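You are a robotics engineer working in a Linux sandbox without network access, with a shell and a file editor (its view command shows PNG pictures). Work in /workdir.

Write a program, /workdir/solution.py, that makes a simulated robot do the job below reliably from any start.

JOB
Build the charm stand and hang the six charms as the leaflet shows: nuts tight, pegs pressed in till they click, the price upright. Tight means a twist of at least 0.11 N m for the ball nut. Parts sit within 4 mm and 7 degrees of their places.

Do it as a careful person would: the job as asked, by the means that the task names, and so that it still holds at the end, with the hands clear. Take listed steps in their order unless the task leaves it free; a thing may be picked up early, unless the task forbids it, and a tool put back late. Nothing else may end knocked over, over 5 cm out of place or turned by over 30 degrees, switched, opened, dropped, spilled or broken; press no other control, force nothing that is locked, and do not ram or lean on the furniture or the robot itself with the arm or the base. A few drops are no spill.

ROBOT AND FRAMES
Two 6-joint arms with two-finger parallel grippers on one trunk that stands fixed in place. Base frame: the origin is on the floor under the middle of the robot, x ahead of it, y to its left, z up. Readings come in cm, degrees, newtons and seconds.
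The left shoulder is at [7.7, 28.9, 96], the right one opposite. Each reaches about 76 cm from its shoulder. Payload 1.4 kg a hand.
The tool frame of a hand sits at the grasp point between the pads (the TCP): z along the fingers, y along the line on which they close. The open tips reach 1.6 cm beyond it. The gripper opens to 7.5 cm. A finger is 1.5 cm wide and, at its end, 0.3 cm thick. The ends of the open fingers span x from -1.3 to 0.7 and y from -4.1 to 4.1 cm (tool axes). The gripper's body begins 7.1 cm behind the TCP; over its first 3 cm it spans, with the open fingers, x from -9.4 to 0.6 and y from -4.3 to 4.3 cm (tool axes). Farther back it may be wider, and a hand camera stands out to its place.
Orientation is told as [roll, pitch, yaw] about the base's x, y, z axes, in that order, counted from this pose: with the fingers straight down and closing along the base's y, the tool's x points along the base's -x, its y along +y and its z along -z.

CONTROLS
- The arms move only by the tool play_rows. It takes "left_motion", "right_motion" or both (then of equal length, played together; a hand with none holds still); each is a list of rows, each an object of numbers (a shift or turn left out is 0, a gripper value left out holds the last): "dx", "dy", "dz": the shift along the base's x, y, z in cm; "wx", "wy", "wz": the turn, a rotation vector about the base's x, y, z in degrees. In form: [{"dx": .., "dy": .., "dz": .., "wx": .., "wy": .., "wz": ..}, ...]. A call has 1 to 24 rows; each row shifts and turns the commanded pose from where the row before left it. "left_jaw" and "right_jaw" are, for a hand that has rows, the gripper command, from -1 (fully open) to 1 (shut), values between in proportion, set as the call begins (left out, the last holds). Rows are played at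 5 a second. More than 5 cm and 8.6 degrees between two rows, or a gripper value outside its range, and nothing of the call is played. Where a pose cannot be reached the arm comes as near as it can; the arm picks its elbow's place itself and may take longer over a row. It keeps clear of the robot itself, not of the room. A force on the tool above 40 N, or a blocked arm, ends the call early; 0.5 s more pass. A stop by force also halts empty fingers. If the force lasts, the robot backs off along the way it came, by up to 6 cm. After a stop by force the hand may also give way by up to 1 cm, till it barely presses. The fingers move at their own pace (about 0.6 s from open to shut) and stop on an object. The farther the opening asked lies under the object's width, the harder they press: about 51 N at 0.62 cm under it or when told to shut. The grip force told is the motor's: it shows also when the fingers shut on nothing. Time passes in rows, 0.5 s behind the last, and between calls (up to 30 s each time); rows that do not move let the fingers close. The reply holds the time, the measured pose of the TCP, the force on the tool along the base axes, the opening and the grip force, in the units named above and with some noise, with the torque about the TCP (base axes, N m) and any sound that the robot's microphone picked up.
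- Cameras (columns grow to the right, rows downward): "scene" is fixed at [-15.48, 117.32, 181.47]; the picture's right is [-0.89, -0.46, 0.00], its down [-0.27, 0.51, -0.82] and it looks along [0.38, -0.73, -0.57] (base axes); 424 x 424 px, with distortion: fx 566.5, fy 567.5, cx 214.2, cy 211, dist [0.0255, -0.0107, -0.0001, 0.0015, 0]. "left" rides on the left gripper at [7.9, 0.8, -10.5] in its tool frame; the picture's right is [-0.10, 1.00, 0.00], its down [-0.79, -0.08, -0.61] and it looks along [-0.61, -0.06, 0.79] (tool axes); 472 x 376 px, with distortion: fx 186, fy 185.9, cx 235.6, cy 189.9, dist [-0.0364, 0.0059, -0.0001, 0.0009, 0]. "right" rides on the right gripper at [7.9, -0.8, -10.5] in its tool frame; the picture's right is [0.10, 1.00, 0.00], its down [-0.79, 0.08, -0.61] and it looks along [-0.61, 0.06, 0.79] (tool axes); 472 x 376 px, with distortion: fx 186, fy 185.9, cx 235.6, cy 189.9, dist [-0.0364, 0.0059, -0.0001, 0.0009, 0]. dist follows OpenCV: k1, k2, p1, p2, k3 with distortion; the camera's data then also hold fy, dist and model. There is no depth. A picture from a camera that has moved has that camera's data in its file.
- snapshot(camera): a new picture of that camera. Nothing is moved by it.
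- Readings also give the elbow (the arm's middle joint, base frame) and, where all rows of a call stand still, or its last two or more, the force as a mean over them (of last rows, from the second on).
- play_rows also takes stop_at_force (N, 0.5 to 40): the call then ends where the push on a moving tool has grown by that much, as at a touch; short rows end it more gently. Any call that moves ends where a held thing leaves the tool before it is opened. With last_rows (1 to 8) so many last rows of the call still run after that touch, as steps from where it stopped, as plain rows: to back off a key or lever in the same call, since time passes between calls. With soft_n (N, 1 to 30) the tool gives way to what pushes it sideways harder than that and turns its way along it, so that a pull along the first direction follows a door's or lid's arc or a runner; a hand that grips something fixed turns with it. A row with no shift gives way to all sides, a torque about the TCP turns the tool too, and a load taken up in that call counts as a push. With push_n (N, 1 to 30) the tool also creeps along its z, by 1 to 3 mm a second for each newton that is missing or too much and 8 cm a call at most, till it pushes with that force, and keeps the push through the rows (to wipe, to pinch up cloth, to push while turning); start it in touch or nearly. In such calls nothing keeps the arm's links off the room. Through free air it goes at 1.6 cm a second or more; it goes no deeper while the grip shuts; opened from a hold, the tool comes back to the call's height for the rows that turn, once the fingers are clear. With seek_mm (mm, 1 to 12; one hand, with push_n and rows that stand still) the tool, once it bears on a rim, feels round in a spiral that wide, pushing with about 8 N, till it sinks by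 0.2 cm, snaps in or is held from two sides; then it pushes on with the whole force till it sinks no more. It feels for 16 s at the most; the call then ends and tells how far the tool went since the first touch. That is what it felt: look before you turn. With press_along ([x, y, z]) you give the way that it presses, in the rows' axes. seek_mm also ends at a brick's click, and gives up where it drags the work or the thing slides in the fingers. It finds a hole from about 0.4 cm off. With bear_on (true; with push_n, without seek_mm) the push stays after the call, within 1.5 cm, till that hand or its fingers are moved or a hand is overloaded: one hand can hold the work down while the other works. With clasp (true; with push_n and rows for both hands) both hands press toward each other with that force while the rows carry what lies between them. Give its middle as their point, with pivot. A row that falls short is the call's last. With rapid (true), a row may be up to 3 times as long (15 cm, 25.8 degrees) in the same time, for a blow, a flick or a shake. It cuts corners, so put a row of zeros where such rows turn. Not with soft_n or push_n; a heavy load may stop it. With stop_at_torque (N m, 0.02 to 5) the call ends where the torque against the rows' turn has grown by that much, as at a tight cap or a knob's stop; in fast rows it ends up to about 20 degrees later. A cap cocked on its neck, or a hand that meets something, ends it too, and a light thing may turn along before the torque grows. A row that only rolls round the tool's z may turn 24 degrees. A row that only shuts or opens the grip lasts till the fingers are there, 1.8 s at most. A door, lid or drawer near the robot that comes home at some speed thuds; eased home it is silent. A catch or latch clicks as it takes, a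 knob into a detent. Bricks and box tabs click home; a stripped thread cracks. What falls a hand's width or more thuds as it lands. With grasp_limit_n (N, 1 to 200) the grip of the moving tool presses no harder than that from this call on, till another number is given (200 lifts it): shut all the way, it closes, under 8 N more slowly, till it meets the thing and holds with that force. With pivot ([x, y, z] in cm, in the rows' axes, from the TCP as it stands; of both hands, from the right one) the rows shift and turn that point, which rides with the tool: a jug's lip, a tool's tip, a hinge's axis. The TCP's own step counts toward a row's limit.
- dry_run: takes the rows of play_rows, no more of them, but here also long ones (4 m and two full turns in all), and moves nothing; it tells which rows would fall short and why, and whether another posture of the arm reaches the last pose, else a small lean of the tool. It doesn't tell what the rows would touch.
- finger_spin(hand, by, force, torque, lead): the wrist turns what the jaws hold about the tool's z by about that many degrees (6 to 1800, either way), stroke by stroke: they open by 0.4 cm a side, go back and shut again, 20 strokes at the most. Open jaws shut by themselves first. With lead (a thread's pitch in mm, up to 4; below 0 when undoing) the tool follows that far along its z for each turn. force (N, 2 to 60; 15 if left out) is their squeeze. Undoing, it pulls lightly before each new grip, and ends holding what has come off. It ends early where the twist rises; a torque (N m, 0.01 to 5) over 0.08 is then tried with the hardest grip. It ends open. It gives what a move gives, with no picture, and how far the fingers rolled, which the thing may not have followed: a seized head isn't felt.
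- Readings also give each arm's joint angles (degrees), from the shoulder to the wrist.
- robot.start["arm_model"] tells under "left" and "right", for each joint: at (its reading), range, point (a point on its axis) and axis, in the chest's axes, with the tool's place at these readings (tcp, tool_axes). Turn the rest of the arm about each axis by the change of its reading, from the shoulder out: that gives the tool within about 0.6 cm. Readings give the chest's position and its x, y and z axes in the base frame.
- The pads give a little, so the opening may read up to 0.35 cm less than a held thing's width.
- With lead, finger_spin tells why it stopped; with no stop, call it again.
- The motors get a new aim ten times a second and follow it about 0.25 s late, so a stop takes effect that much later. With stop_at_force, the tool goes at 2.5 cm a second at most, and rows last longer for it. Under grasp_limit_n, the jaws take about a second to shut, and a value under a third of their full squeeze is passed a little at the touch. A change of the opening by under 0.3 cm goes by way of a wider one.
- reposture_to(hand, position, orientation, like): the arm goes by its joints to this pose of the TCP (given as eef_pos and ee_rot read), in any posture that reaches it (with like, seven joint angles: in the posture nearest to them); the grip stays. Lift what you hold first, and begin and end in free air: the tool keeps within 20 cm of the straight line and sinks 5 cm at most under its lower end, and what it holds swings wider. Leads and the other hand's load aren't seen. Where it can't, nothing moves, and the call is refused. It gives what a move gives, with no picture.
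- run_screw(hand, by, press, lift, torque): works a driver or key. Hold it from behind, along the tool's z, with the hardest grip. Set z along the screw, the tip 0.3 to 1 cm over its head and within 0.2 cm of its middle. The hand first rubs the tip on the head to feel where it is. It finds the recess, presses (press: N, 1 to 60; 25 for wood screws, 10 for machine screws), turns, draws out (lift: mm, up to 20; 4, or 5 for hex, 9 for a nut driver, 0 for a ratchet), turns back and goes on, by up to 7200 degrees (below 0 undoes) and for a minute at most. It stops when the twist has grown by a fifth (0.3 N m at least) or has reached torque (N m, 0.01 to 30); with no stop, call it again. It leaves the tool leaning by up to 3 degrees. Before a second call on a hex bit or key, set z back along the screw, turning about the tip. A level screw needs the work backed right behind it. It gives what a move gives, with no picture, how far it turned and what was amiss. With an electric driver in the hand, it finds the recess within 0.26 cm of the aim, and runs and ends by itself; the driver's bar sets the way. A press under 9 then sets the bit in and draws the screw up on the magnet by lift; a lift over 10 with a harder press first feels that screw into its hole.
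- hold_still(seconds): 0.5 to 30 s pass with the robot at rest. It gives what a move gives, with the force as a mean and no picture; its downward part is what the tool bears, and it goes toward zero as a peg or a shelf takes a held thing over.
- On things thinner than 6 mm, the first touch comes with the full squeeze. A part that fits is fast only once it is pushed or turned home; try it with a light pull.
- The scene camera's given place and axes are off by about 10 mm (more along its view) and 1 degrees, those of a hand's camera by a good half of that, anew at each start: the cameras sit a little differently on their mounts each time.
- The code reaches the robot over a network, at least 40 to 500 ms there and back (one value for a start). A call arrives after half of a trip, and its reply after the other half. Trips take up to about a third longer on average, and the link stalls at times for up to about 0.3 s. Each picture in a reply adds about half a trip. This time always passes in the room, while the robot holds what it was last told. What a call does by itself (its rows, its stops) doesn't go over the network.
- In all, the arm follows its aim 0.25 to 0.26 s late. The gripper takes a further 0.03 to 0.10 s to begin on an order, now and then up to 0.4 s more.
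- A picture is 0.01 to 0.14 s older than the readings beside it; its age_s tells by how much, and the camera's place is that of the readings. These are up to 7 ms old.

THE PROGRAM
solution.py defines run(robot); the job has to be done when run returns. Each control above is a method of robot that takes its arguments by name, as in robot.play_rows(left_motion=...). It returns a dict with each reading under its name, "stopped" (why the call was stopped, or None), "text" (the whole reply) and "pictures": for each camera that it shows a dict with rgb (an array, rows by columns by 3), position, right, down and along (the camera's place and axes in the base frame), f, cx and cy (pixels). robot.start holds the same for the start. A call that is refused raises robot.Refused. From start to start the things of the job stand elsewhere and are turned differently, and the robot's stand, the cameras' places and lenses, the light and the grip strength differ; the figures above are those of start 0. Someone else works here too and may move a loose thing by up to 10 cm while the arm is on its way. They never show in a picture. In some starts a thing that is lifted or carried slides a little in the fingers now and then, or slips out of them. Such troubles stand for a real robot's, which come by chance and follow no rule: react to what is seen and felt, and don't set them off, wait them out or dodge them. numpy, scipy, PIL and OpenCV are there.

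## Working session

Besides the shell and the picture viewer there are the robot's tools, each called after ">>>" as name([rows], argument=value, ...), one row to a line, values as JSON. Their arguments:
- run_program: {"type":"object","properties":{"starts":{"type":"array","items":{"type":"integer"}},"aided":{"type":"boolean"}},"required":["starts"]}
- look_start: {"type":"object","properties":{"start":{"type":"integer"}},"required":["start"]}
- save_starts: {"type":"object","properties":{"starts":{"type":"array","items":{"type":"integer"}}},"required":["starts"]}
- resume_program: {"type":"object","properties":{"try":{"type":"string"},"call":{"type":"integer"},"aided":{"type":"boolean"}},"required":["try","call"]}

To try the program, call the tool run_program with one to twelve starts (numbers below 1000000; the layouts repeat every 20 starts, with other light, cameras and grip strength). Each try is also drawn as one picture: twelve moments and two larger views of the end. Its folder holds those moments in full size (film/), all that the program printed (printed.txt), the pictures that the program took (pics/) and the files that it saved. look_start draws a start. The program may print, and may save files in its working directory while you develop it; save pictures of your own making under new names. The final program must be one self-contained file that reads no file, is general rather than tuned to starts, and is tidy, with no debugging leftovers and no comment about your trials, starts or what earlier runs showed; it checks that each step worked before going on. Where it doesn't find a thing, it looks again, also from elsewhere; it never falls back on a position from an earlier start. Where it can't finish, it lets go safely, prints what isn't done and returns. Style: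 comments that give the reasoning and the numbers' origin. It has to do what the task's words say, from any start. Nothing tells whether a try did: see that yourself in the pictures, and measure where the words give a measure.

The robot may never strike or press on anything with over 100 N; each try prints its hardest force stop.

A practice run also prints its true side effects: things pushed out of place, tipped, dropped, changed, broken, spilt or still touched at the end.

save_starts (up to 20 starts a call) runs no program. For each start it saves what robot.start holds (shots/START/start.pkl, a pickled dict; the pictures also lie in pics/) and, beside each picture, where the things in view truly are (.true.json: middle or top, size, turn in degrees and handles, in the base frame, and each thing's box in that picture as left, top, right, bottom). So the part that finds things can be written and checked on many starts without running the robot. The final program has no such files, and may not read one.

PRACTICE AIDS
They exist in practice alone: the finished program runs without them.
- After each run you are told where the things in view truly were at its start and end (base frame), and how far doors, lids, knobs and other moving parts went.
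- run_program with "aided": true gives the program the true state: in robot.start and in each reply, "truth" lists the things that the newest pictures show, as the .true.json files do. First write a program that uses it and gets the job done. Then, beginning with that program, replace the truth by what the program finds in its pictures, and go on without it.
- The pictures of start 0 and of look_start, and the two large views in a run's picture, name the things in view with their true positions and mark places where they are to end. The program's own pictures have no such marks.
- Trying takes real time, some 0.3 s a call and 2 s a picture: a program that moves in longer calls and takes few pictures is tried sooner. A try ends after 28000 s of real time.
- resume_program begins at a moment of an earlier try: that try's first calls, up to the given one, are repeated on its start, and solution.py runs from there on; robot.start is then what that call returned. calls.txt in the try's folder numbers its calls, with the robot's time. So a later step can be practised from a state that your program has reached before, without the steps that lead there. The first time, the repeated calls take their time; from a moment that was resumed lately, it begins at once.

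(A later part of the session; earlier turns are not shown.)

>>> run_program(starts=[25,33,26,28], aided=true)

```text
start 25: the program ran to its end; ended at 137 s after 91 calls; force stops 0; side effects: none; picture: runs/044_start25/film.png
truly, at the start (base frame, cm): stand plinth middle [56.9, -11.1, 74.9], turned 98.0 degrees; stand post middle [61.2, 19.3, 83.5], turned -85.0 degrees; stand post middle [61.9, 12.3, 83.5], turned -85.0 degrees; peg rail middle [36.2, -15.5, 75.2], turned -93.0 degrees; star charm middle [55.7, -41.4, 77.8], turned -96.0 degrees; flower charm middle [47.3, -34.9, 77.9], turned -96.0 degrees; cloud charm middle [64.6, -42.3, 77.5], turned -96.0 degrees; butterfly charm middle [56.3, -35.8, 77.8], turned -96.0 degrees; tree charm middle [46.7, -40.5, 77.8], turned -96.0 degrees; house charm middle [65.2, -36.8, 77.8], turned -96.0 degrees; header sign middle [53.1, 15.0, 77.9], turned -85.0 degrees; price board middle [45.1, 14.2, 77.7], turned -85.0 degrees; ball nut middle [39.0, 23.3, 75.2], turned 83.0 degrees; ball nut middle [67.2, 29.1, 75.2], turned -115.0 degrees; charm peg middle [42.7, 3.4, 75.8], turned -84.0 degrees; charm peg middle [43.1, -0.6, 75.8], turned -84.0 degrees
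truly, at the end (base frame, cm): stand plinth middle [60.1, -15.0, 74.9], turned 98.0 degrees; stand post middle [61.2, 19.3, 83.5], turned -85.0 degrees; stand post middle [61.9, 12.3, 83.5], turned -85.0 degrees; peg rail middle [36.2, -15.5, 75.2], turned -93.0 degrees; star charm middle [55.7, -41.4, 77.8], turned -96.0 degrees; flower charm middle [47.3, -34.9, 77.9], turned -96.0 degrees; cloud charm middle [64.6, -42.3, 77.5], turned -96.0 degrees; butterfly charm middle [56.3, -35.8, 77.8], turned -96.0 degrees; tree charm middle [46.7, -40.5, 77.8], turned -96.0 degrees; house charm middle [65.2, -36.8, 77.8], turned -96.0 degrees; header sign middle [53.1, 15.0, 77.9], turned -85.0 degrees; price board middle [45.1, 14.2, 77.7], turned -85.0 degrees; ball nut middle [39.0, 23.3, 75.2], turned 83.0 degrees; ball nut middle [67.2, 29.1, 75.2], turned -115.0 degrees; charm peg middle [42.7, 3.4, 75.8], turned -84.0 degrees; charm peg middle [43.1, -0.6, 75.8], turned -84.0 degrees

start 33: the program ran to its end; ended at 355 s after 178 calls; force stops 0; side effects: none; picture: runs/044_start33/film.png
truly, at the start (base frame, cm): stand plinth middle [55.7, -10.5, 74.9], turned -96.0 degrees; stand post middle [59.6, 23.7, 83.5], turned -94.0 degrees; stand post middle [59.1, 16.8, 83.5], turned -94.0 degrees; peg rail middle [31.2, -0.7, 75.2], turned -93.0 degrees; star charm middle [47.8, -43.4, 77.8], turned -111.0 degrees; flower charm middle [41.4, -35.0, 77.9], turned -111.0 degrees; cloud charm middle [56.2, -46.7, 77.5], turned -111.0 degrees; butterfly charm middle [49.8, -38.2, 77.8], turned -111.0 degrees; tree charm middle [39.4, -40.2, 77.8], turned -111.0 degrees; house charm middle [58.2, -41.5, 77.8], turned -111.0 degrees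; header sign middle [50.9, 20.8, 77.9], turned -94.0 degrees; price board middle [42.9, 21.3, 77.7], turned -94.0 degrees; ball nut middle [37.6, 7.1, 75.2], turned 139.0 degrees; ball nut middle [34.4, 23.1, 75.2], turned -131.0 degrees; charm peg middle [39.3, 0.6, 75.8], turned -76.0 degrees; charm peg middle [40.3, -3.4, 75.8], turned -76.0 degrees
truly, at the end (base frame, cm): stand plinth middle [55.7, -10.5, 74.9], turned -96.0 degrees; stand post middle [59.6, 23.7, 83.5], turned -94.0 degrees; stand post middle [59.1, 16.8, 83.5], turned -94.0 degrees; peg rail middle [31.3, -0.9, 75.2], turned -93.0 degrees; star charm middle [43.4, -37.7, 76.9], turned -110.0 degrees; flower charm middle [41.4, -35.0, 77.9], turned -111.0 degrees; cloud charm middle [56.1, -46.7, 77.5], turned -111.0 degrees; butterfly charm middle [49.8, -38.2, 77.8], turned -111.0 degrees; tree charm middle [39.3, -40.2, 77.8], turned -111.0 degrees; house charm middle [52.8, -42.7, 76.4], turned -122.0 degrees; header sign middle [50.9, 20.8, 77.9], turned -94.0 degrees; price board middle [42.9, 21.3, 77.7], turned -94.0 degrees; ball nut middle [37.6, 7.1, 75.2], turned 139.0 degrees; ball nut middle [34.4, 23.1, 75.2], turned -131.0 degrees; charm peg middle [39.3, 0.6, 75.8], turned -76.0 degrees; charm peg middle [29.1, 5.6, 75.9], turned -146.0 degrees

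start 26: the program ran to its end; ended at 365 s after 194 calls; force stops 0; side effects: none; picture: runs/044_start26/film.png
truly, at the start (base frame, cm): stand plinth middle [56.2, -5.6, 74.9], turned -88.0 degrees; stand post middle [59.6, 22.6, 83.5], turned -111.0 degrees; stand post middle [57.0, 16.1, 83.5], turned -111.0 degrees; peg rail middle [29.0, -12.1, 75.2], turned -91.0 degrees; star charm middle [50.8, -37.8, 77.8], turned -61.0 degrees; flower charm middle [40.2, -37.2, 77.9], turned -61.0 degrees; cloud charm middle [58.7, -33.5, 77.5], turned -61.0 degrees; butterfly charm middle [48.1, -32.9, 77.8], turned -61.0 degrees; tree charm middle [42.8, -42.1, 77.8], turned -61.0 degrees; house charm middle [56.0, -28.6, 77.8], turned -61.0 degrees; header sign middle [50.4, 22.4, 77.9], turned -111.0 degrees; price board middle [42.9, 25.4, 77.7], turned -111.0 degrees; ball nut middle [35.2, 30.9, 75.2], turned -146.0 degrees; ball nut middle [46.0, 7.5, 75.2], turned -130.0 degrees; charm peg middle [39.6, 4.3, 75.8], turned -95.0 degrees; charm peg middle [39.3, 0.2, 75.8], turned -95.0 degrees
truly, at the end (base frame, cm): stand plinth middle [56.2, -5.6, 74.9], turned -88.0 degrees; stand post middle [59.5, 22.6, 83.5], turned -111.0 degrees; stand post middle [57.0, 16.1, 83.5], turned -111.0 degrees; peg rail middle [29.0, -12.1, 75.2], turned -91.0 degrees; star charm middle [50.8, -37.8, 77.8], turned -61.0 degrees; flower charm middle [40.2, -37.2, 77.9], turned -62.0 degrees; cloud charm middle [59.3, -38.1, 76.8], turned -94.0 degrees; butterfly charm middle [43.1, -29.0, 77.1], turned -62.0 degrees; tree charm middle [42.8, -42.1, 77.8], turned -62.0 degrees; house charm middle [56.0, -28.6, 77.8], turned -62.0 degrees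; header sign middle [50.3, 22.4, 77.9], turned -111.0 degrees; price board middle [31.8, -10.4, 75.5], turned -91.0 degrees; ball nut middle [35.2, 30.9, 75.2], turned -146.0 degrees; ball nut middle [46.0, 7.5, 75.2], turned -130.0 degrees; charm peg middle [39.8, 4.6, 75.8], turned -95.0 degrees; charm peg middle [39.4, 0.4, 75.8], turned -95.0 degrees

start 28: the program ran to its end; ended at 343 s after 183 calls; force stops 0; side effects: none; picture: runs/044_start28/film.png
truly, at the start (base frame, cm): stand plinth middle [56.8, -0.8, 74.9], turned -101.0 degrees; stand post middle [59.1, 32.0, 83.5], turned -79.0 degrees; stand post middle [60.5, 25.2, 83.5], turned -79.0 degrees; peg rail middle [34.1, -2.6, 75.2], turned -82.0 degrees; star charm middle [52.5, -29.7, 77.8], turned -79.0 degrees; flower charm middle [42.6, -26.0, 77.9], turned -79.0 degrees; cloud charm middle [61.3, -28.0, 77.5], turned -79.0 degrees; butterfly charm middle [51.4, -24.2, 77.8], turned -79.0 degrees; tree charm middle [43.7, -31.5, 77.8], turned -79.0 degrees; house charm middle [60.3, -22.5, 77.8], turned -79.0 degrees; header sign middle [51.4, 26.9, 77.9], turned -79.0 degrees; price board middle [43.6, 25.4, 77.7], turned -79.0 degrees; ball nut middle [31.4, 21.6, 75.2], turned -143.0 degrees; ball nut middle [36.7, 18.1, 75.2], turned -161.0 degrees; charm peg middle [43.2, 12.1, 75.8], turned -92.0 degrees; charm peg middle [43.0, 8.0, 75.8], turned -92.0 degrees
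truly, at the end (base frame, cm): stand plinth middle [56.8, -0.8, 74.9], turned -101.0 degrees; stand post middle [47.6, 34.8, 74.9], turned -80.0 degrees; stand post middle [60.5, 25.2, 83.5], turned -79.0 degrees; peg rail middle [34.1, -2.6, 75.2], turned -82.0 degrees; star charm middle [52.5, -29.7, 77.8], turned -79.0 degrees; flower charm middle [39.1, -34.8, 76.0], turned -90.0 degrees; cloud charm middle [61.3, -28.0, 77.5], turned -79.0 degrees; butterfly charm middle [51.4, -24.2, 77.8], turned -79.0 degrees; tree charm middle [43.7, -31.5, 77.8], turned -79.0 degrees; house charm middle [60.3, -22.5, 77.8], turned -79.0 degrees; header sign middle [51.4, 26.9, 77.9], turned -79.0 degrees; price board middle [43.6, 25.4, 77.7], turned -79.0 degrees; ball nut middle [31.4, 21.6, 75.2], turned -143.0 degrees; ball nut middle [36.7, 18.1, 75.2], turned -161.0 degrees; charm peg middle [43.2, 12.1, 75.8], turned -92.0 degrees; charm peg middle [43.0, 8.0, 75.8], turned -92.0 degrees
```

```bash
cd /workdir && grep -vE "search|strayed|LOOK" runs/044_start25/log.txt | cut -c1-200 | tail -45
```

```text
[7|12] survey 1 {'plinth': 2, 'kit rack': 2, 'peg rack': 2, 'rail': 2, 'charm rack': 2, 'nut 0': 2, 'nut 1': 0}
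[9|16] survey 2 {'plinth': 3, 'kit rack': 3, 'peg rack': 3, 'rail': 3, 'charm rack': 3, 'nut 0': 2, 'nut 1': 0}
[11|19] survey 3 {'plinth': 4, 'kit rack': 4, 'peg rack': 4, 'rail': 4, 'charm rack': 4, 'nut 0': 3, 'nut 1': 1}
[13|23] survey 4 {'plinth': 5, 'kit rack': 5, 'peg rack': 5, 'rail': 5, 'charm rack': 5, 'nut 0': 4, 'nut 1': 1}
[15|26] survey 5 {'plinth': 6, 'kit rack': 6, 'peg rack': 5, 'rail': 5, 'charm rack': 6, 'nut 0': 4, 'nut 1': 2}
[15|26] CHECKPOINT survey call 15
[15|26] STEP plinth
[15|26]   TURN 14 8 0 right 90 0 [ 55.08 -11.51]
[18|36]   CHECK plinth 96 1.0
[20|38]   CHECK plinth 89 0.99
[21|39]   at grip [0.03 0.02 0.04] [-0.13  0.01 -0.05]
[26|45]   pinch 0 [ 0.15 -0.01  1.01]
[31|52]   pinch 0.2 [0.16 0.07 1.01]
[36|58]   pinch -0.2 [-0.17  0.09  0.29]
[39|62]   wall 1.28 [0.27 0.1  0.47] [(56.2, -11.2, 74.9, 98.0, 0)]
[40|66]   !! play_rows stopped in row 10 (right hand): the held thing left the tool; the commanded pose is now the measured one
[42|68] FAILED turn_round ('plinth',) stopped in row 10 (right hand): the held thing left the tool; the commanded pose is now the measured one turn_round>withdraw>move>glide>play
[51|79]   watch 0.0 0.29 [ 10.81  26.36 -30.27]
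[53|85]   SHOWS plinth None 170 0.95
[53|85]   watch 0.0 0.41 [  9.77 -24.39 -28.57]
[55|91]   SHOWS plinth None 121 1.0
[55|91]   TURN 10 8 0 right 90 0 [ 54.44 -11.6 ]
[58|103]    BETTER plinth 0 98 [74 73] [ 59.97 -14.13]
[58|103]   CHECK plinth 74 0.99
[58|103] FAILED turn_round ('plinth',) it has been moved turn_round>reach_in>check
[67|114]   TURN inf inf inf left 90 -15 [ 60.13 -15.17]
[67|114] FAILED turn_round ('plinth',) the plinth's slot is out of reach turn_round
[75|120]   TURN inf inf inf left 90 -15 [ 59.17 -15.3 ]
[75|120] FAILED turn_round ('plinth',) the plinth's slot is out of reach turn_round
[83|127]   TURN inf inf inf left 90 -15 [ 59.15 -15.33]
[83|127] FAILED turn_round ('plinth',) the plinth's slot is out of reach turn_round
[91|135] CRASH Traceback (most recent call last):
  File "/workdir/dev/devlog.py", line 75, in run
    try: f(robot)
         ~^^^^^^^
  File "solution.py", line 24, in run
    for what,step,*args in list(K.steps())[:2]: log('STEP',what); K.attempt(step,*args); log('DONE')
                                                                  ~~~~~~~~~^^^^^^^^^^^^
  File "/workdir/dev/built.py", line 3154, in attempt
    return None if seat and args[0] in self.homes else step(*args)
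                                                       ~~~~^^^^^^^
  File "/workdir/dev/built.py", line 3011, in turn_round
    raise NoWay("the plinth's slot is out of reach")
built.NoWay: the plinth's slot is out of reach
```

```bash
cd /workdir && for r in 33 26 28; do echo == $r; grep -E "STEP|LYING|SHOWS|FOUND|starts|FAILED|GAVE|REGAINED|CRASH|LATE|clasp|Error" runs/044_start$r/log.txt | sed 's/array//g; s/  */ /g' | cut -c1-175 | awk '/LYING/{n++; if(n>5) next} /STEP/{n=0} {print}'; done
```

```text
== 33
[11|18] STEP drop star
[17|28] clasp star right 2.72 of 2.8
[34|53] SHOWS star charm rack 25 0.08
[36|57] LYING star 1.0 0.75 (([ 41.72, -37.7 , 76.4 ]), ([-117.18, 19.26, 117.18])) [(43.4, -37.7, 76.9, -110.0, 81)]
[38|62] LYING star 1.1 0.79 (([ 41.55, -37.92, 76.4 ]), ([-118.3 , 17.39, 118.3 ])) [(43.4, -37.7, 76.9, -110.0, 81)]
[40|66] SHOWS star None 44 0.77
[41|66] SHOWS star None 44 0.77
[41|66] FOUND star [ 41.62 -37.82 76.54] [-113.53 19.74 119.07] [(43.4, -37.7, 76.9, -110.0, 81)]
[41|66] starts 0 []
[41|66] FAILED no start
[50|75] starts 0 []
[50|75] FAILED no start
[58|81] STEP drop peg 1
[64|95] clasp peg 1 left 1.22 of 1.4
[80|120] SHOWS peg 1 peg rack 67 0.0
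[83|125] LYING peg 1 0.87 0.87 (([40.91, 1.49, 74.41]), ([-0.53, 4.98, 12.11])) [(31.2, -0.7, 75.2, -93.0, 90), (39.3, 0.6, 75.8, -76.0, 90), (50.5, 6.1, 74.6, -151.0, 86)]
[86|138] LYING peg 1 0.8 0.8 (([40.54, -0.77, 74.41]), ([-0.56, 4.98, 12.85])) [(31.2, -0.7, 75.2, -93.0, 90), (39.3, 0.6, 75.8, -76.0, 90), (50.5, 6.1, 74.6, -151.0, 86)]
[88|145] SHOWS peg 1 None 23 0.0
[90|148] LYING peg 1 0.74 0.77 (([51.35, 4.06, 74.41]), ([ 2.57, 4.55, -58.88])) [(31.2, -0.7, 75.2, -93.0, 90), (39.3, 0.6, 75.8, -76.0, 90), (50.5, 6.1, 74.6, -151.0, 86)]
[93|160] LYING peg 1 0.8 0.84 (([50.99, 4.33, 74.41]), ([ 2.77, 4.48, -63.5 ])) [(31.2, -0.7, 75.2, -93.0, 90), (39.3, 0.6, 75.8, -76.0, 90), (50.5, 6.1, 74.6, -151.0, 86)]
[95|166] SHOWS peg 1 None 60 0.88
[98|175] SHOWS peg 1 None 28 0.82
[98|175] FOUND peg 1 [51.14 4.12 74.42] [ 2.26 3.71 -63.27] [(31.2, -0.7, 75.2, -93.0, 90), (39.3, 0.6, 75.8, -76.0, 90), (50.5, 6.1, 74.6, -151.0, 86)]
[98|175] starts 8 (np.float64(2.9177830400813978), 1.4)
[105|190] clasp peg 1 left 1.24 of 1.4
[107|192] REGAINED peg 1 0.33 [(31.2, -0.7, 75.2, -93.0, 90), (39.3, 0.6, 75.8, -76.0, 90), (50.7, 6.1, 78.1, -154.0, 85)]
[112|208] STEP drop house
[119|219] clasp house right 2.72 of 2.8
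[137|250] SHOWS house charm rack 30 0.0
[139|254] LYING house 0.61 0.3 (([ 50.98, -42.18, 76.4 ]), ([-110.83, 28.97, 110.83])) [(52.8, -42.7, 76.4, -122.0, 90)]
[141|258] LYING house 0.46 0.31 (([ 55.26, -47.49, 76.4 ]), ([ 57.68, 75.95, -57.68])) [(52.8, -42.7, 76.4, -122.0, 90)]
[143|265] LYING house 0.49 0.4 (([ 56.08, -46.68, 76.4 ]), ([ 39.66, 83.52, -39.66])) [(52.8, -42.7, 76.4, -122.0, 90)]
[145|272] LYING house 0.6 0.29 (([ 50.75, -42.48, 76.4 ]), ([-108.24, 32.56, 108.24])) [(52.8, -42.7, 76.4, -122.0, 90)]
[147|277] LYING house 0.56 0.44 (([ 56.36, -47.09, 76.4 ]), ([ 40.29, 83.31, -40.29])) [(52.8, -42.7, 76.4, -122.0, 90)]
[178|355] LATE
== 26
[11|19] STEP drop peg 3
[18|33] clasp peg 3 right 1.23 of 1.4
[35|62] SHOWS peg 3 peg rack 65 0.02
[37|66] LYING peg 3 0.7 0.71 (([42.02, -3.16, 74.41]), ([ 0.21, 5. , -4.84])) [(29.0, -12.1, 75.2, -91.0, 90), (39.8, 4.6, 75.8, -95.0, 90), (39.4, 0.4, 75.8, -95.0, 90)]
[39|73] LYING peg 3 0.76 0.76 (([40.95, -4.76, 74.41]), ([ 0.19, 5. , -4.35])) [(29.0, -12.1, 75.2, -91.0, 90), (39.8, 4.6, 75.8, -95.0, 90), (39.4, 0.4, 75.8, -95.0, 90)]
[41|79] SHOWS peg 3 None 19 0.79
[43|84] SHOWS peg 3 None 18 0.06
[43|84] FOUND peg 3 [40.79 -4.15 74.57] [ 0.3 7.19 -4.42] [(29.0, -12.1, 75.2, -91.0, 90), (39.8, 4.6, 75.8, -95.0, 90), (39.4, 0.4, 75.8, -95.0, 90)]
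[43|84] starts 0 []
[43|84] FAILED no start
[53|99] starts 0 []
[53|99] FAILED no start
[61|106] STEP drop cloud
[67|122] clasp cloud right 2.72 of 2.8
[83|151] SHOWS cloud charm rack 12 0.0
[86|160] SHOWS cloud charm rack 11 0.0
[88|164] LYING cloud 0.89 0.8 (([ 62.54, -40.08, 74.4 ]), ([ 0.68, 90. , -0.68])) [(59.1, -39.3, 76.8, -62.0, 0)]
[90|169] LYING cloud 0.52 0.51 (([ 59.27, -36.91, 74.4 ]), ([-61.36, 74. , 61.36])) [(59.1, -39.3, 76.8, -62.0, 0)]
[92|174] SHOWS cloud None 27 0.44
[93|174] SHOWS cloud None 26 0.35
[93|174] FOUND cloud [ 59.16 -37.06 74.42] [-66.26 71.84 62.08] [(59.1, -39.3, 76.8, -62.0, 0)]
[93|174] starts 0 []
[93|174] FAILED no start
[104|193] starts 4 (np.float64(4.788058603794239), np.float64(3.0781578659210966))
[113|213] clasp cloud right 0.71 of 3.08
[113|213] FAILED the fingers missed it
[124|229] STEP drop price
[132|246] clasp price left 0.41 of 0.5
[148|271] SHOWS price kit rack 22 1.0
[152|283] SHOWS price kit rack 20 0.85
[152|283] FOUND price [42.57 25.07 75.03] [ 0.13 -0.87 -22.24] [(42.3, 25.6, 78.8, -113.0, 0)]
[152|283] starts 68 (np.float64(0.3), 0.5)
[162|305] clasp price left 0.41 of 0.5
[164|307] REGAINED price 0.96 [(42.0, 25.8, 81.9, -113.0, 3)]
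[168|319] STEP drop butterfly
[176|337] clasp butterfly right 2.72 of 2.8
[192|361] SHOWS butterfly charm rack 32 0.0
[194|364] LYING butterfly 0.6 0.48 (([ 46.96, -31.81, 74.4 ]), ([ 26.92, 87.05, -26.92])) [(43.1, -29.0, 77.1, -62.0, 0)]
[194|364] LATE
== 28
[11|19] STEP drop flower
[18|31] clasp flower right 2.71 of 2.8
[35|56] SHOWS flower charm rack 20 0.0
[37|59] LYING flower 0.67 0.55 (([ 42.04, -30.81, 74.4 ]), ([-45.47, 81.42, 45.47])) [(39.1, -34.8, 76.0, -90.0, 72)]
[39|64] LYING flower 0.68 0.5 (([ 43.09, -34.31, 74.4 ]), ([ 6.61, 89.82, -6.61])) [(39.1, -34.8, 76.0, -90.0, 72)]
[41|68] SHOWS flower None 38 0.21
[42|68] SHOWS flower None 37 0.24
[44|72] LYING flower 0.41 0.31 (([ 42.21, -34.05, 74.4 ]), ([-12.19, 89.4 , 12.19])) [(39.1, -34.8, 76.0, -90.0, 72)]
[46|78] LYING flower 0.8 0.61 (([ 41.28, -30.63, 74.4 ]), ([-49.27, 79.88, 49.27])) [(39.1, -34.8, 76.0, -90.0, 72)]
[48|84] LYING flower 0.5 0.37 (([ 42.21, -33.6 , 74.4 ]), ([-4.66, 89.91, 4.66])) [(39.1, -34.8, 76.0, -90.0, 72)]
[54|101] SHOWS flower None 42 0.1
[62|118] SHOWS flower None 45 0.16
[80|162] SHOWS flower None 59 0.24
[81|162] SHOWS flower None 57 0.28
[92|192] SHOWS flower None 57 0.53
[93|192] SHOWS flower None 60 0.47
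[93|192] FOUND flower [ 41.43 -31.2 74.5 ] [-47.24 91.03 35.46] [(39.1, -34.8, 76.0, -90.0, 72)]
[93|192] starts 0 []
[93|192] FAILED no start
[103|205] starts 0 []
[103|205] FAILED no start
[111|211] STEP drop post 0
[118|227] clasp post 0 left 1.72 of 1.8
[135|252] SHOWS post 0 kit rack 14 0.14
[137|259] SHOWS post 0 kit rack 53 0.62
[139|262] LYING post 0 0.55 0.6 (([52.16, 32.58, 77.3 ]), ([ 24.96, 87.47, -24.96])) [(56.2, 36.3, 82.7, -80.0, 0), (60.5, 25.2, 83.5, -79.0, 0)]
[141|267] LYING post 0 0.52 0.58 (([55.96, 33.31, 77.3 ]), ([ 46.37, 81.07, -46.37])) [(56.2, 36.3, 82.7, -80.0, 0), (60.5, 25.2, 83.5, -79.0, 0)]
[143|272] SHOWS post 0 None 59 0.32
[144|272] SHOWS post 0 None 48 0.27
[146|277] LYING post 0 0.52 0.57 (([58.21, 33.41, 77.3 ]), ([-13.55, 89.26, 13.55])) [(56.2, 36.3, 82.7, -80.0, 0), (60.5, 25.2, 83.5, -79.0, 0)]
[148|284] LYING post 0 0.47 0.52 (([59.84, 34.05, 77.3 ]), ([-21.64, 88.1 , 21.64])) [(56.2, 36.3, 82.7, -80.0, 0), (60.5, 25.2, 83.5, -79.0, 0)]
[150|289] SHOWS post 0 None 43 0.05
[152|293] LYING post 0 0.57 0.62 (([41.64, 31.27, 74.9 ]), ([-54.74, 77.41, 54.74])) [(56.2, 36.3, 82.7, -80.0, 0), (60.5, 25.2, 83.5, -79.0, 0)]
[156|304] SHOWS post 0 None 57 0.93
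[157|304] SHOWS post 0 None 60 0.9
[157|304] FOUND post 0 [45.04 32.81 77.33] [-8.91 90.49 7.42] [(47.6, 34.8, 74.9, -80.0, 90), (60.5, 25.2, 83.5, -79.0, 0)]
[157|304] starts 8 (np.float64(3.0338608903706117), 1.8)
[159|307] FAILED it has been moved
[169|320] starts 88 (np.float64(1.2235938670958695), 1.8)
[176|333] clasp post 0 left 0.0 of 1.8
[176|333] FAILED the fingers missed it
[183|343] LATE
```

```bash
cd /workdir; wc -l src/*.py; cat solution.py; cat dev/devlog.py; cat dev/build.py
```

```text
   160 src/10_geometry.py
   142 src/20_shapes.py
   147 src/30_parts.py
   551 src/40_vision.py
   103 src/45_finding.py
   240 src/50_arms.py
   181 src/55_routes.py
   213 src/60_grips.py
   219 src/65_looking.py
   225 src/70_handling.py
   307 src/75_fitting.py
   104 src/77_seeking.py
   103 src/80_nuts.py
   148 src/85_pegs.py
   355 src/90_job.py
  3198 total
import sys; sys.path.insert(0,'/workdir/dev')
from built import *
def drop(K,name,rng):
    log('STEP drop',name)
    hold=K.starts(name)[0]; K.pick(name,hold); h=hold.hand
    K.withdraw(h,rng.uniform(2,5)*Z); K.withdraw(h,np.r_[rng.uniform(-6,3),rng.uniform(-6,6),0]); K.exits.clear()
    w=K.width[h]; K.jaws(h,w+1.5); K.jaws(h,0)
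    if K.width[h]>w-.4: K.jaws(h,7); K.forget(name)
    K.recover(); K.find(name,None)
    T=K[name].pose; log('FOUND',name,T[:3,3],rotvec(T),truth(name.split()[0]))
    for i in range(2):
        try:
            if name in K.lost: K.find(name,None)
            s=K.starts(name); log('starts',len(s),s and (s[0].cost,s[0].grip.width))
            if not s: raise Failed('no start')
            K.pick(name,s[0]); break
        except Failed as e: log('FAILED',e); K.recover()
    else: return
    log('REGAINED',name,K[name].agreement,truth(name.split()[0])); K.lay_down(K.holder(name)); K.lost.clear()
@guarded
def run(robot):
    L.end=time.time()+480; K=begin(robot,Job); K.survey(); save(K,'survey')
    if K['plinth'].pose[0,0]<0:
        for what,step,*args in list(K.steps())[:2]: log('STEP',what); K.attempt(step,*args); log('DONE')
        return
    n=int(abs(robot.start['left_eef_pos'][0])*100); rng=np.random.default_rng(n); x=K['plinth'].pose[1,3]
    names=['star','peg 1','house','header'] if x<-8 else ['peg 3','cloud','price','butterfly'] if x<-3 else ['flower','post 0','tree','nut 0']
    for name in names:
        try: drop(K,name,rng)
        except Failed as e:
            log('GAVE UP',name,e); K.recover(); K.lost.clear()
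            for h in HANDS:
                if K.load(h): soft(K.lay_down,h); K.lost.clear()
import os; os.environ['OPENBLAS_NUM_THREADS']='1'
import numpy as np
np.set_printoptions(precision=2,suppress=True,linewidth=200)
class Late(BaseException): pass
class L: end=1e18; f=None; clock=0.0; calls=0; truth=None; quiet=False
def log(*a):
    if L.quiet: return
    a=[round(x,2) if isinstance(x,(float,np.floating)) else x for x in a]
    if L.f: print(f'[{L.calls}|{L.clock:.0f}]',*a,file=L.f,flush=True)
    else: print(*a)
import cv2,pickle,time
L.n=0
def show(K,pic,sc=2):
    if L.quiet: return
    L.n+=1
    log('LOOK',L.n,pic.hand,' '.join(f'{t.name.replace(" ","")}:{t.agreement:.2f}/{t.seen}' for t in K.things.values() if t.seen>5 and (t.agreement<0.6 or t.under(K.tools['left']) or t.under(K.tools['right']))))
    if not L.f: return
    im=cv2.resize((pic.rgb[:,:,::-1]*255).astype(np.uint8),None,fx=sc,fy=sc,interpolation=cv2.INTER_CUBIC)
    th=list(K.things.values())+K.fingers['left']+K.fingers['right']; m=K.marks(pic,th)
    if len(m):
        uv,n,*_=K.linearise(pic,th,m); o,w,v=pic.match(m,uv,n,np.ones(len(m)))
        for u,k,ww,vv in zip(uv,m[:,11],w,v): cv2.circle(im,tuple(np.int32((u+.5)*sc*16-8)),9,(0,255,0) if ww>.2 else (0,0,255) if vv and k==0 else (255,128,0),-1,cv2.LINE_AA,4)
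    os.makedirs('o',exist_ok=True); cv2.imwrite(f'o/{L.n}.jpg',im[::-1,::-1],[cv2.IMWRITE_JPEG_QUALITY,88])
class Spy:
    """Counts and logs the robot's calls."""
    def __init__(s,robot): s.r=robot; s.start=robot.start; s.Refused=robot.Refused; s.last=robot.start; L.truth=robot.start.get('truth')
    def __getattr__(s,name):
        def call(**k):
            if time.time()>L.end: raise Late()
            try: r=getattr(s.r,name)(**k)
            except s.Refused as e: log('REFUSED',name,str(e)[:200]); raise
            L.calls+=1; L.clock=r.get('clock',L.clock); L.truth=r.get('truth') or L.truth
            if 'clock' in r: s.last=r
            extra=[l for l in r['text'].split('\n') if l and not l.startswith(('clock','left_','right_','chest','stops so far')) and 'joints allow' not in l]
            if extra and name!='snapshot': log('  !!',name,' | '.join(extra)[:400])
            return r
        return call
import copy,traceback,sys
def shapes_of(K): return {**K.shapes,'F0':K.fingers['left'][0].shape,'F1':K.fingers['left'][1].shape,'F2':K.fingers['right'][0].shape,'F3':K.fingers['right'][1].shape,'palm':K.tools['left'].shape,'fore':K.forearm,'wrist':K.wrist}
def light(p):
    p=copy.copy(p); p.maps={}; p.tint=p.rgb=None; return p
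def write(K,extra,f):
    ids={id(v):k for k,v in shapes_of(K).items()}; C=copy.copy(K); C.robot=None; C.known_grips={}; C.pictures={h:light(p) for h,p in K.pictures.items()}
    class P(pickle.Pickler):
        def persistent_id(s,o): return ids.get(id(o))
    P(open(f,'wb')).dump((C,extra))
def restore(f,fresh):
    S=shapes_of(fresh)
    class U(pickle.Unpickler):
        def persistent_load(s,k): return S[k]
    K,extra=U(open(f,'rb')).load(); K.__class__=type(fresh)
    for k,v in fresh.__dict__.items(): K.__dict__.setdefault(k,v)
    K.shapes=fresh.shapes
    if K.motors is fresh.motors: K.motors=dict(K.q)
    return K,extra
class Still:
    class Refused(Exception): pass
    def __init__(s,st=0): s.start=pickle.load(open(f'/workdir/shots/{st}/start.pkl','rb'))
    def reposture_to(s,**k): raise s.Refused()
def dump(K,pic):
    if L.f:
        os.makedirs('o',exist_ok=True); p=copy.copy(pic); p.maps={}; p.tint=None; p.rgb=(pic.rgb*255+.5).astype(np.uint8); write(K,(p,L.truth),f'o/{L.n+1}.pkl')
def save(K,tag): write(K,(L.calls,L.n),f'ck_{tag}.pkl'); log('CHECKPOINT',tag,'call',L.calls)
def begin(robot,cls,ck=None):
    L.f=open('log.txt','w'); L.t=open('trace.txt','w')
    if not ck: return cls(Spy(robot))
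    K,(L.calls,L.n)=restore('/workdir/runs/'+ck+'.pkl',cls(Still())); K.robot=Spy(robot); return K
def trace(K,hand,aim,n):
    if L.f:
        import built; A=built.chain(hand,aim)[0]; B=built.chain(hand,K.q[hand])[0]
        print(f'[{L.calls}|{L.clock:.0f}]',hand,n,'aim',A[:3,3],'miss',B[:3,3]-A[:3,3],'dq',K.q[hand]-aim,'q',K.q[hand].round(),'w',K.width[hand],file=L.t,flush=True)
def truth(name): return [(*t['centre'],t['yaw'],t['tilt']) for t in L.truth or [] if name in t['name']]
def guarded(f):
    def run(robot):
        try: f(robot)
        except Late: log('LATE')
        except Exception: log('CRASH',traceback.format_exc()[-900:])
    return run
def soft(f,*a,**k):
    import built
    try: return f(*a,**k)
    except built.Failed as e: log('failed:',str(e)[:100])
def tell(K,tag,*names):
    K.robot.snapshot(camera='scene'); log(tag,*[truth(n) for n in names])

def job(robot,cls,ck=None,first=None,last=None,skip=(),ahead=None,limit=1e9):
    """Runs the steps with checkpoints; goes on after a failed step where it can."""
    import built
    t0=time.time(); L.end=t0+limit; K=begin(robot,cls,ck)
    if not ck: K.survey(); save(K,'survey')
    if ahead: ahead(K)
    on=first is None; gave=0
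    for what,step,*args in K.steps():
        what=what or 'draw'; on=on or what==first
        if not on or what.startswith(tuple(skip)): continue
        t=time.time(); log('STEP',what)
        try: K.attempt(step,*args); log('DONE',what,round(time.time()-t),'s cpu',round(time.process_time())); save(K,what.replace(' ','_'))
        except (built.Failed,KeyError) as e:
            log('GAVE UP',what,repr(e)); gave+=1
            if gave>2 or what in ('left post','right post','rail'): break
            for h in ('left','right'):
                if K.load(h): soft(K.lay_down,h)
            K.lost.clear()
        if what==last: break
    log('ASTRAY',K.finish()); K.robot.snapshot(camera='scene')
    for t in L.truth or []: log('END',t['name'],t['centre'],t['yaw'],t['tilt'])
    return K
import glob,sys,re
src='\n\n'.join(open(f).read().strip('\n')+'\n' for f in sorted(glob.glob('/workdir/src/*.py')))
open('/workdir/dev/built.py','w').write('from devlog import *\n'+src)
if 'final' in sys.argv:
    open('/workdir/solution.py','w').write(''.join(l for l in src.splitlines(True) if not l.rstrip().endswith('#D')))
```

```bash
cd /workdir; cat src/77_seeking.py
```

```text
# ---------------------------------------------------------------- parts that have got away

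# The turns that bring a part from upright to how it may lie, and those that leave its outline as it is.
LYING = {"post": [90], "rail": [0, 90, -90], "nut": [0], "price": [90], "header": [90], "peg": [5], "charm": [90]}
LOOKALIKES = {"price": (X, Y, Z), "header": (Z,), "rail": (X, Y, Z)}


class Seeking(Fitting):
    """Finds a part again that has slipped out of the fingers."""

    def peer(self, name, base, local):
        """Enters a part at a pose, and takes the nearest hand that can see that place close to it. Returns the hand."""
        level = np.abs(local[:3, :3].T) @ [[0.3, 2], [0.3, 2], [0.1, 3]]
        thing = self.put(name, base, local, level.T.ravel())
        for hand in sorted(HANDS, key=lambda hand: norm(thing.pose[:3, 3] - arm_base(hand))):
            if self.watch(hand, thing, base or self.tools[hand], thing.shape.corners[::4]):
                return hand
        return None

    def shows(self, name, base, local):
        """Whether close looks find a part at that pose; if so, it is entered there."""
        hand = self.peer(name, base, local)
        thing, tally = self[name], np.zeros(2)
        for again in (False, True) if hand else ():
            if again:
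                hand = OTHER[hand] if self.watch(OTHER[hand], thing, base or self.tools[OTHER[hand]], [0 * X]) else hand
            self.look(hand)
            tally += self.tallied([thing])
            log("  SHOWS", name, base and base.name, thing.seen, thing.agreement)  #D
            if thing.seen > 15 and thing.agreement < 0.2:
                break
        # Straight edges are found easily, on other things too, so more of them have to agree.
        if tally[0] > 8 and tally[1] / tally[0] > (0.35 if kind_of(name) in ("nut", "peg", "charm") else 0.55):
            return True
        self.forget(name)
        return False

    def clue(self, pic, thing, T):
        """From about -1 to 1: whether what the outline leaves open fits the pose T. That is a ring, print or holes."""
        def light(points):
            return sample(pic.tint, pic.project(apply(inv(self.eyes[pic.hand].pose) @ T, points)))[..., 2]

        if thing.name in CHARMS:
            across = light(circle(X, 24)[0] * np.linspace(RING - 0.5, RING + 0.25, 9)[:, None, None])
            return min(4 * np.percentile(np.ptp(across, axis=0), 25), 1.0)
        if thing.name == "rail":
            return self.darkness(pic, thing, T) / 2
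        if thing.name in ("price", "header"):
            printed = light(np.array([[(0, y, z) for y in np.arange(-2, 2, 0.1)] for z in np.arange(1.5, 3.5, 0.2)])).std() > 0.12
            return 1.0 if printed == (T[2, 0] < 0) else -1.0
        return 0.0

    def lying(self, pic, name, fell, near, within):
        """The likeliest pose of a fallen part, on the table or on top of a rack near a point, and its rating.

        Of poses that look alike, it has more likely turned little from its pose as it fell."""
        thing = self.lost[name]
        coloured = thing.shape.sharp[thing.shape.sharp[:, 13] < M["white"]]
        places = table_grid(0.6, near[0] + np.array([-within, within]), near[1] + np.array([-within, within]))
        for base in [self[base] for base in LOOSE if base in RACKS or base in ("plinth", "charm rack")]:
            planes, middle, *_ = base.shape.solids[0]
            over = (apply(inv(base.pose), places + Z) @ planes[:, :3].T + planes[:, 3]).max(1) < 0
            places[over, 2] += 2 * middle[2]
        places = places[(self.clearance(places + 0.6 * Z) > 0.3) & (self.colour_at(pic, places + 0.6 * Z, int(coloured[0, 13])) > 0.25)]
        places = self.unhidden(pic, places)
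        best = -np.inf, None, 0.0
        for tilt in LYING[kind_of(name)] if len(places) else ():
            local = pose(R=rot(tilt * Y)) @ pose(-coloured[:, :3].mean(0))
            local[2, 3] -= apply(local, thing.shape.corners)[:, 2].min()
            carrier = Frame("", Shape())
            for headings in [[0]] if kind_of(name) == "nut" else np.arange(0, 360, 8).reshape(-1, 3):
                T, rating = self.search(pic, [carrier, Frame(name, thing.shape, carrier, local)], places, headings)
                for turn in [0 * X, *LOOKALIKES.get(name, ())] if rating > 0.25 else ():
                    S = T @ local @ turned(np.eye(4), 180 * turn, thing.shape.solids[0][1])
                    score = rating + 0.4 * self.clue(pic, thing, S) - gap(S, fell)[1] / 2000
                    best = max(best, (score, S, rating), key=lambda found: found[0])
        log("  LYING", name, best[0], best[2], best[1] is not None and (best[1][:3, 3], rotvec(best[1])), truth(name.split()[0]))  #D
        return best[1:]

    def hunt(self, name, fell):
        """Searches round the place where a part fell, first from above it. A find is looked at again from close by."""
        def close_look(T):
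            hand = self.peer(name, None, T)
            self.forget(name)
            return hand

        below = flat(*fell[:2, 3], 0, TABLE + 3) @ pose(R=rot(90 * Y))
        for hand in itertools.chain(filter(None, [close_look(below)]), self.views()):
            T, rating = self.lying(self.look(hand), name, fell, fell[:3, 3], 20)
            if rating > 0.35:
                middle = apply(T, self.lost[name].shape.corners).mean(0)
                T, rating = self.lying(self.look(close_look(T) or hand), name, fell, middle, 8)
                if rating > 0.4 and self.shows(name, None, T):
                    return True
        return False

    def find(self, name, seat):
        """Looks for a part that has got away: in its seat, where it came from, and where it may have fallen."""
        fell = self.lost[name].pose
        if seat and gap(fell, self.goal(seat))[0] < 8 and self.shows(name, self[seat.base], shifted(seat.local, seat.settles * Z)):
            self.homes[name] = shifted(seat.local, min(seat.settles, 0) * Z)
        elif not (self.shows(name, *self.origins[name]) or self.hunt(name, fell)):
            self.lost[name].local = fell
            raise Failed(f"the {name} is lost")
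```

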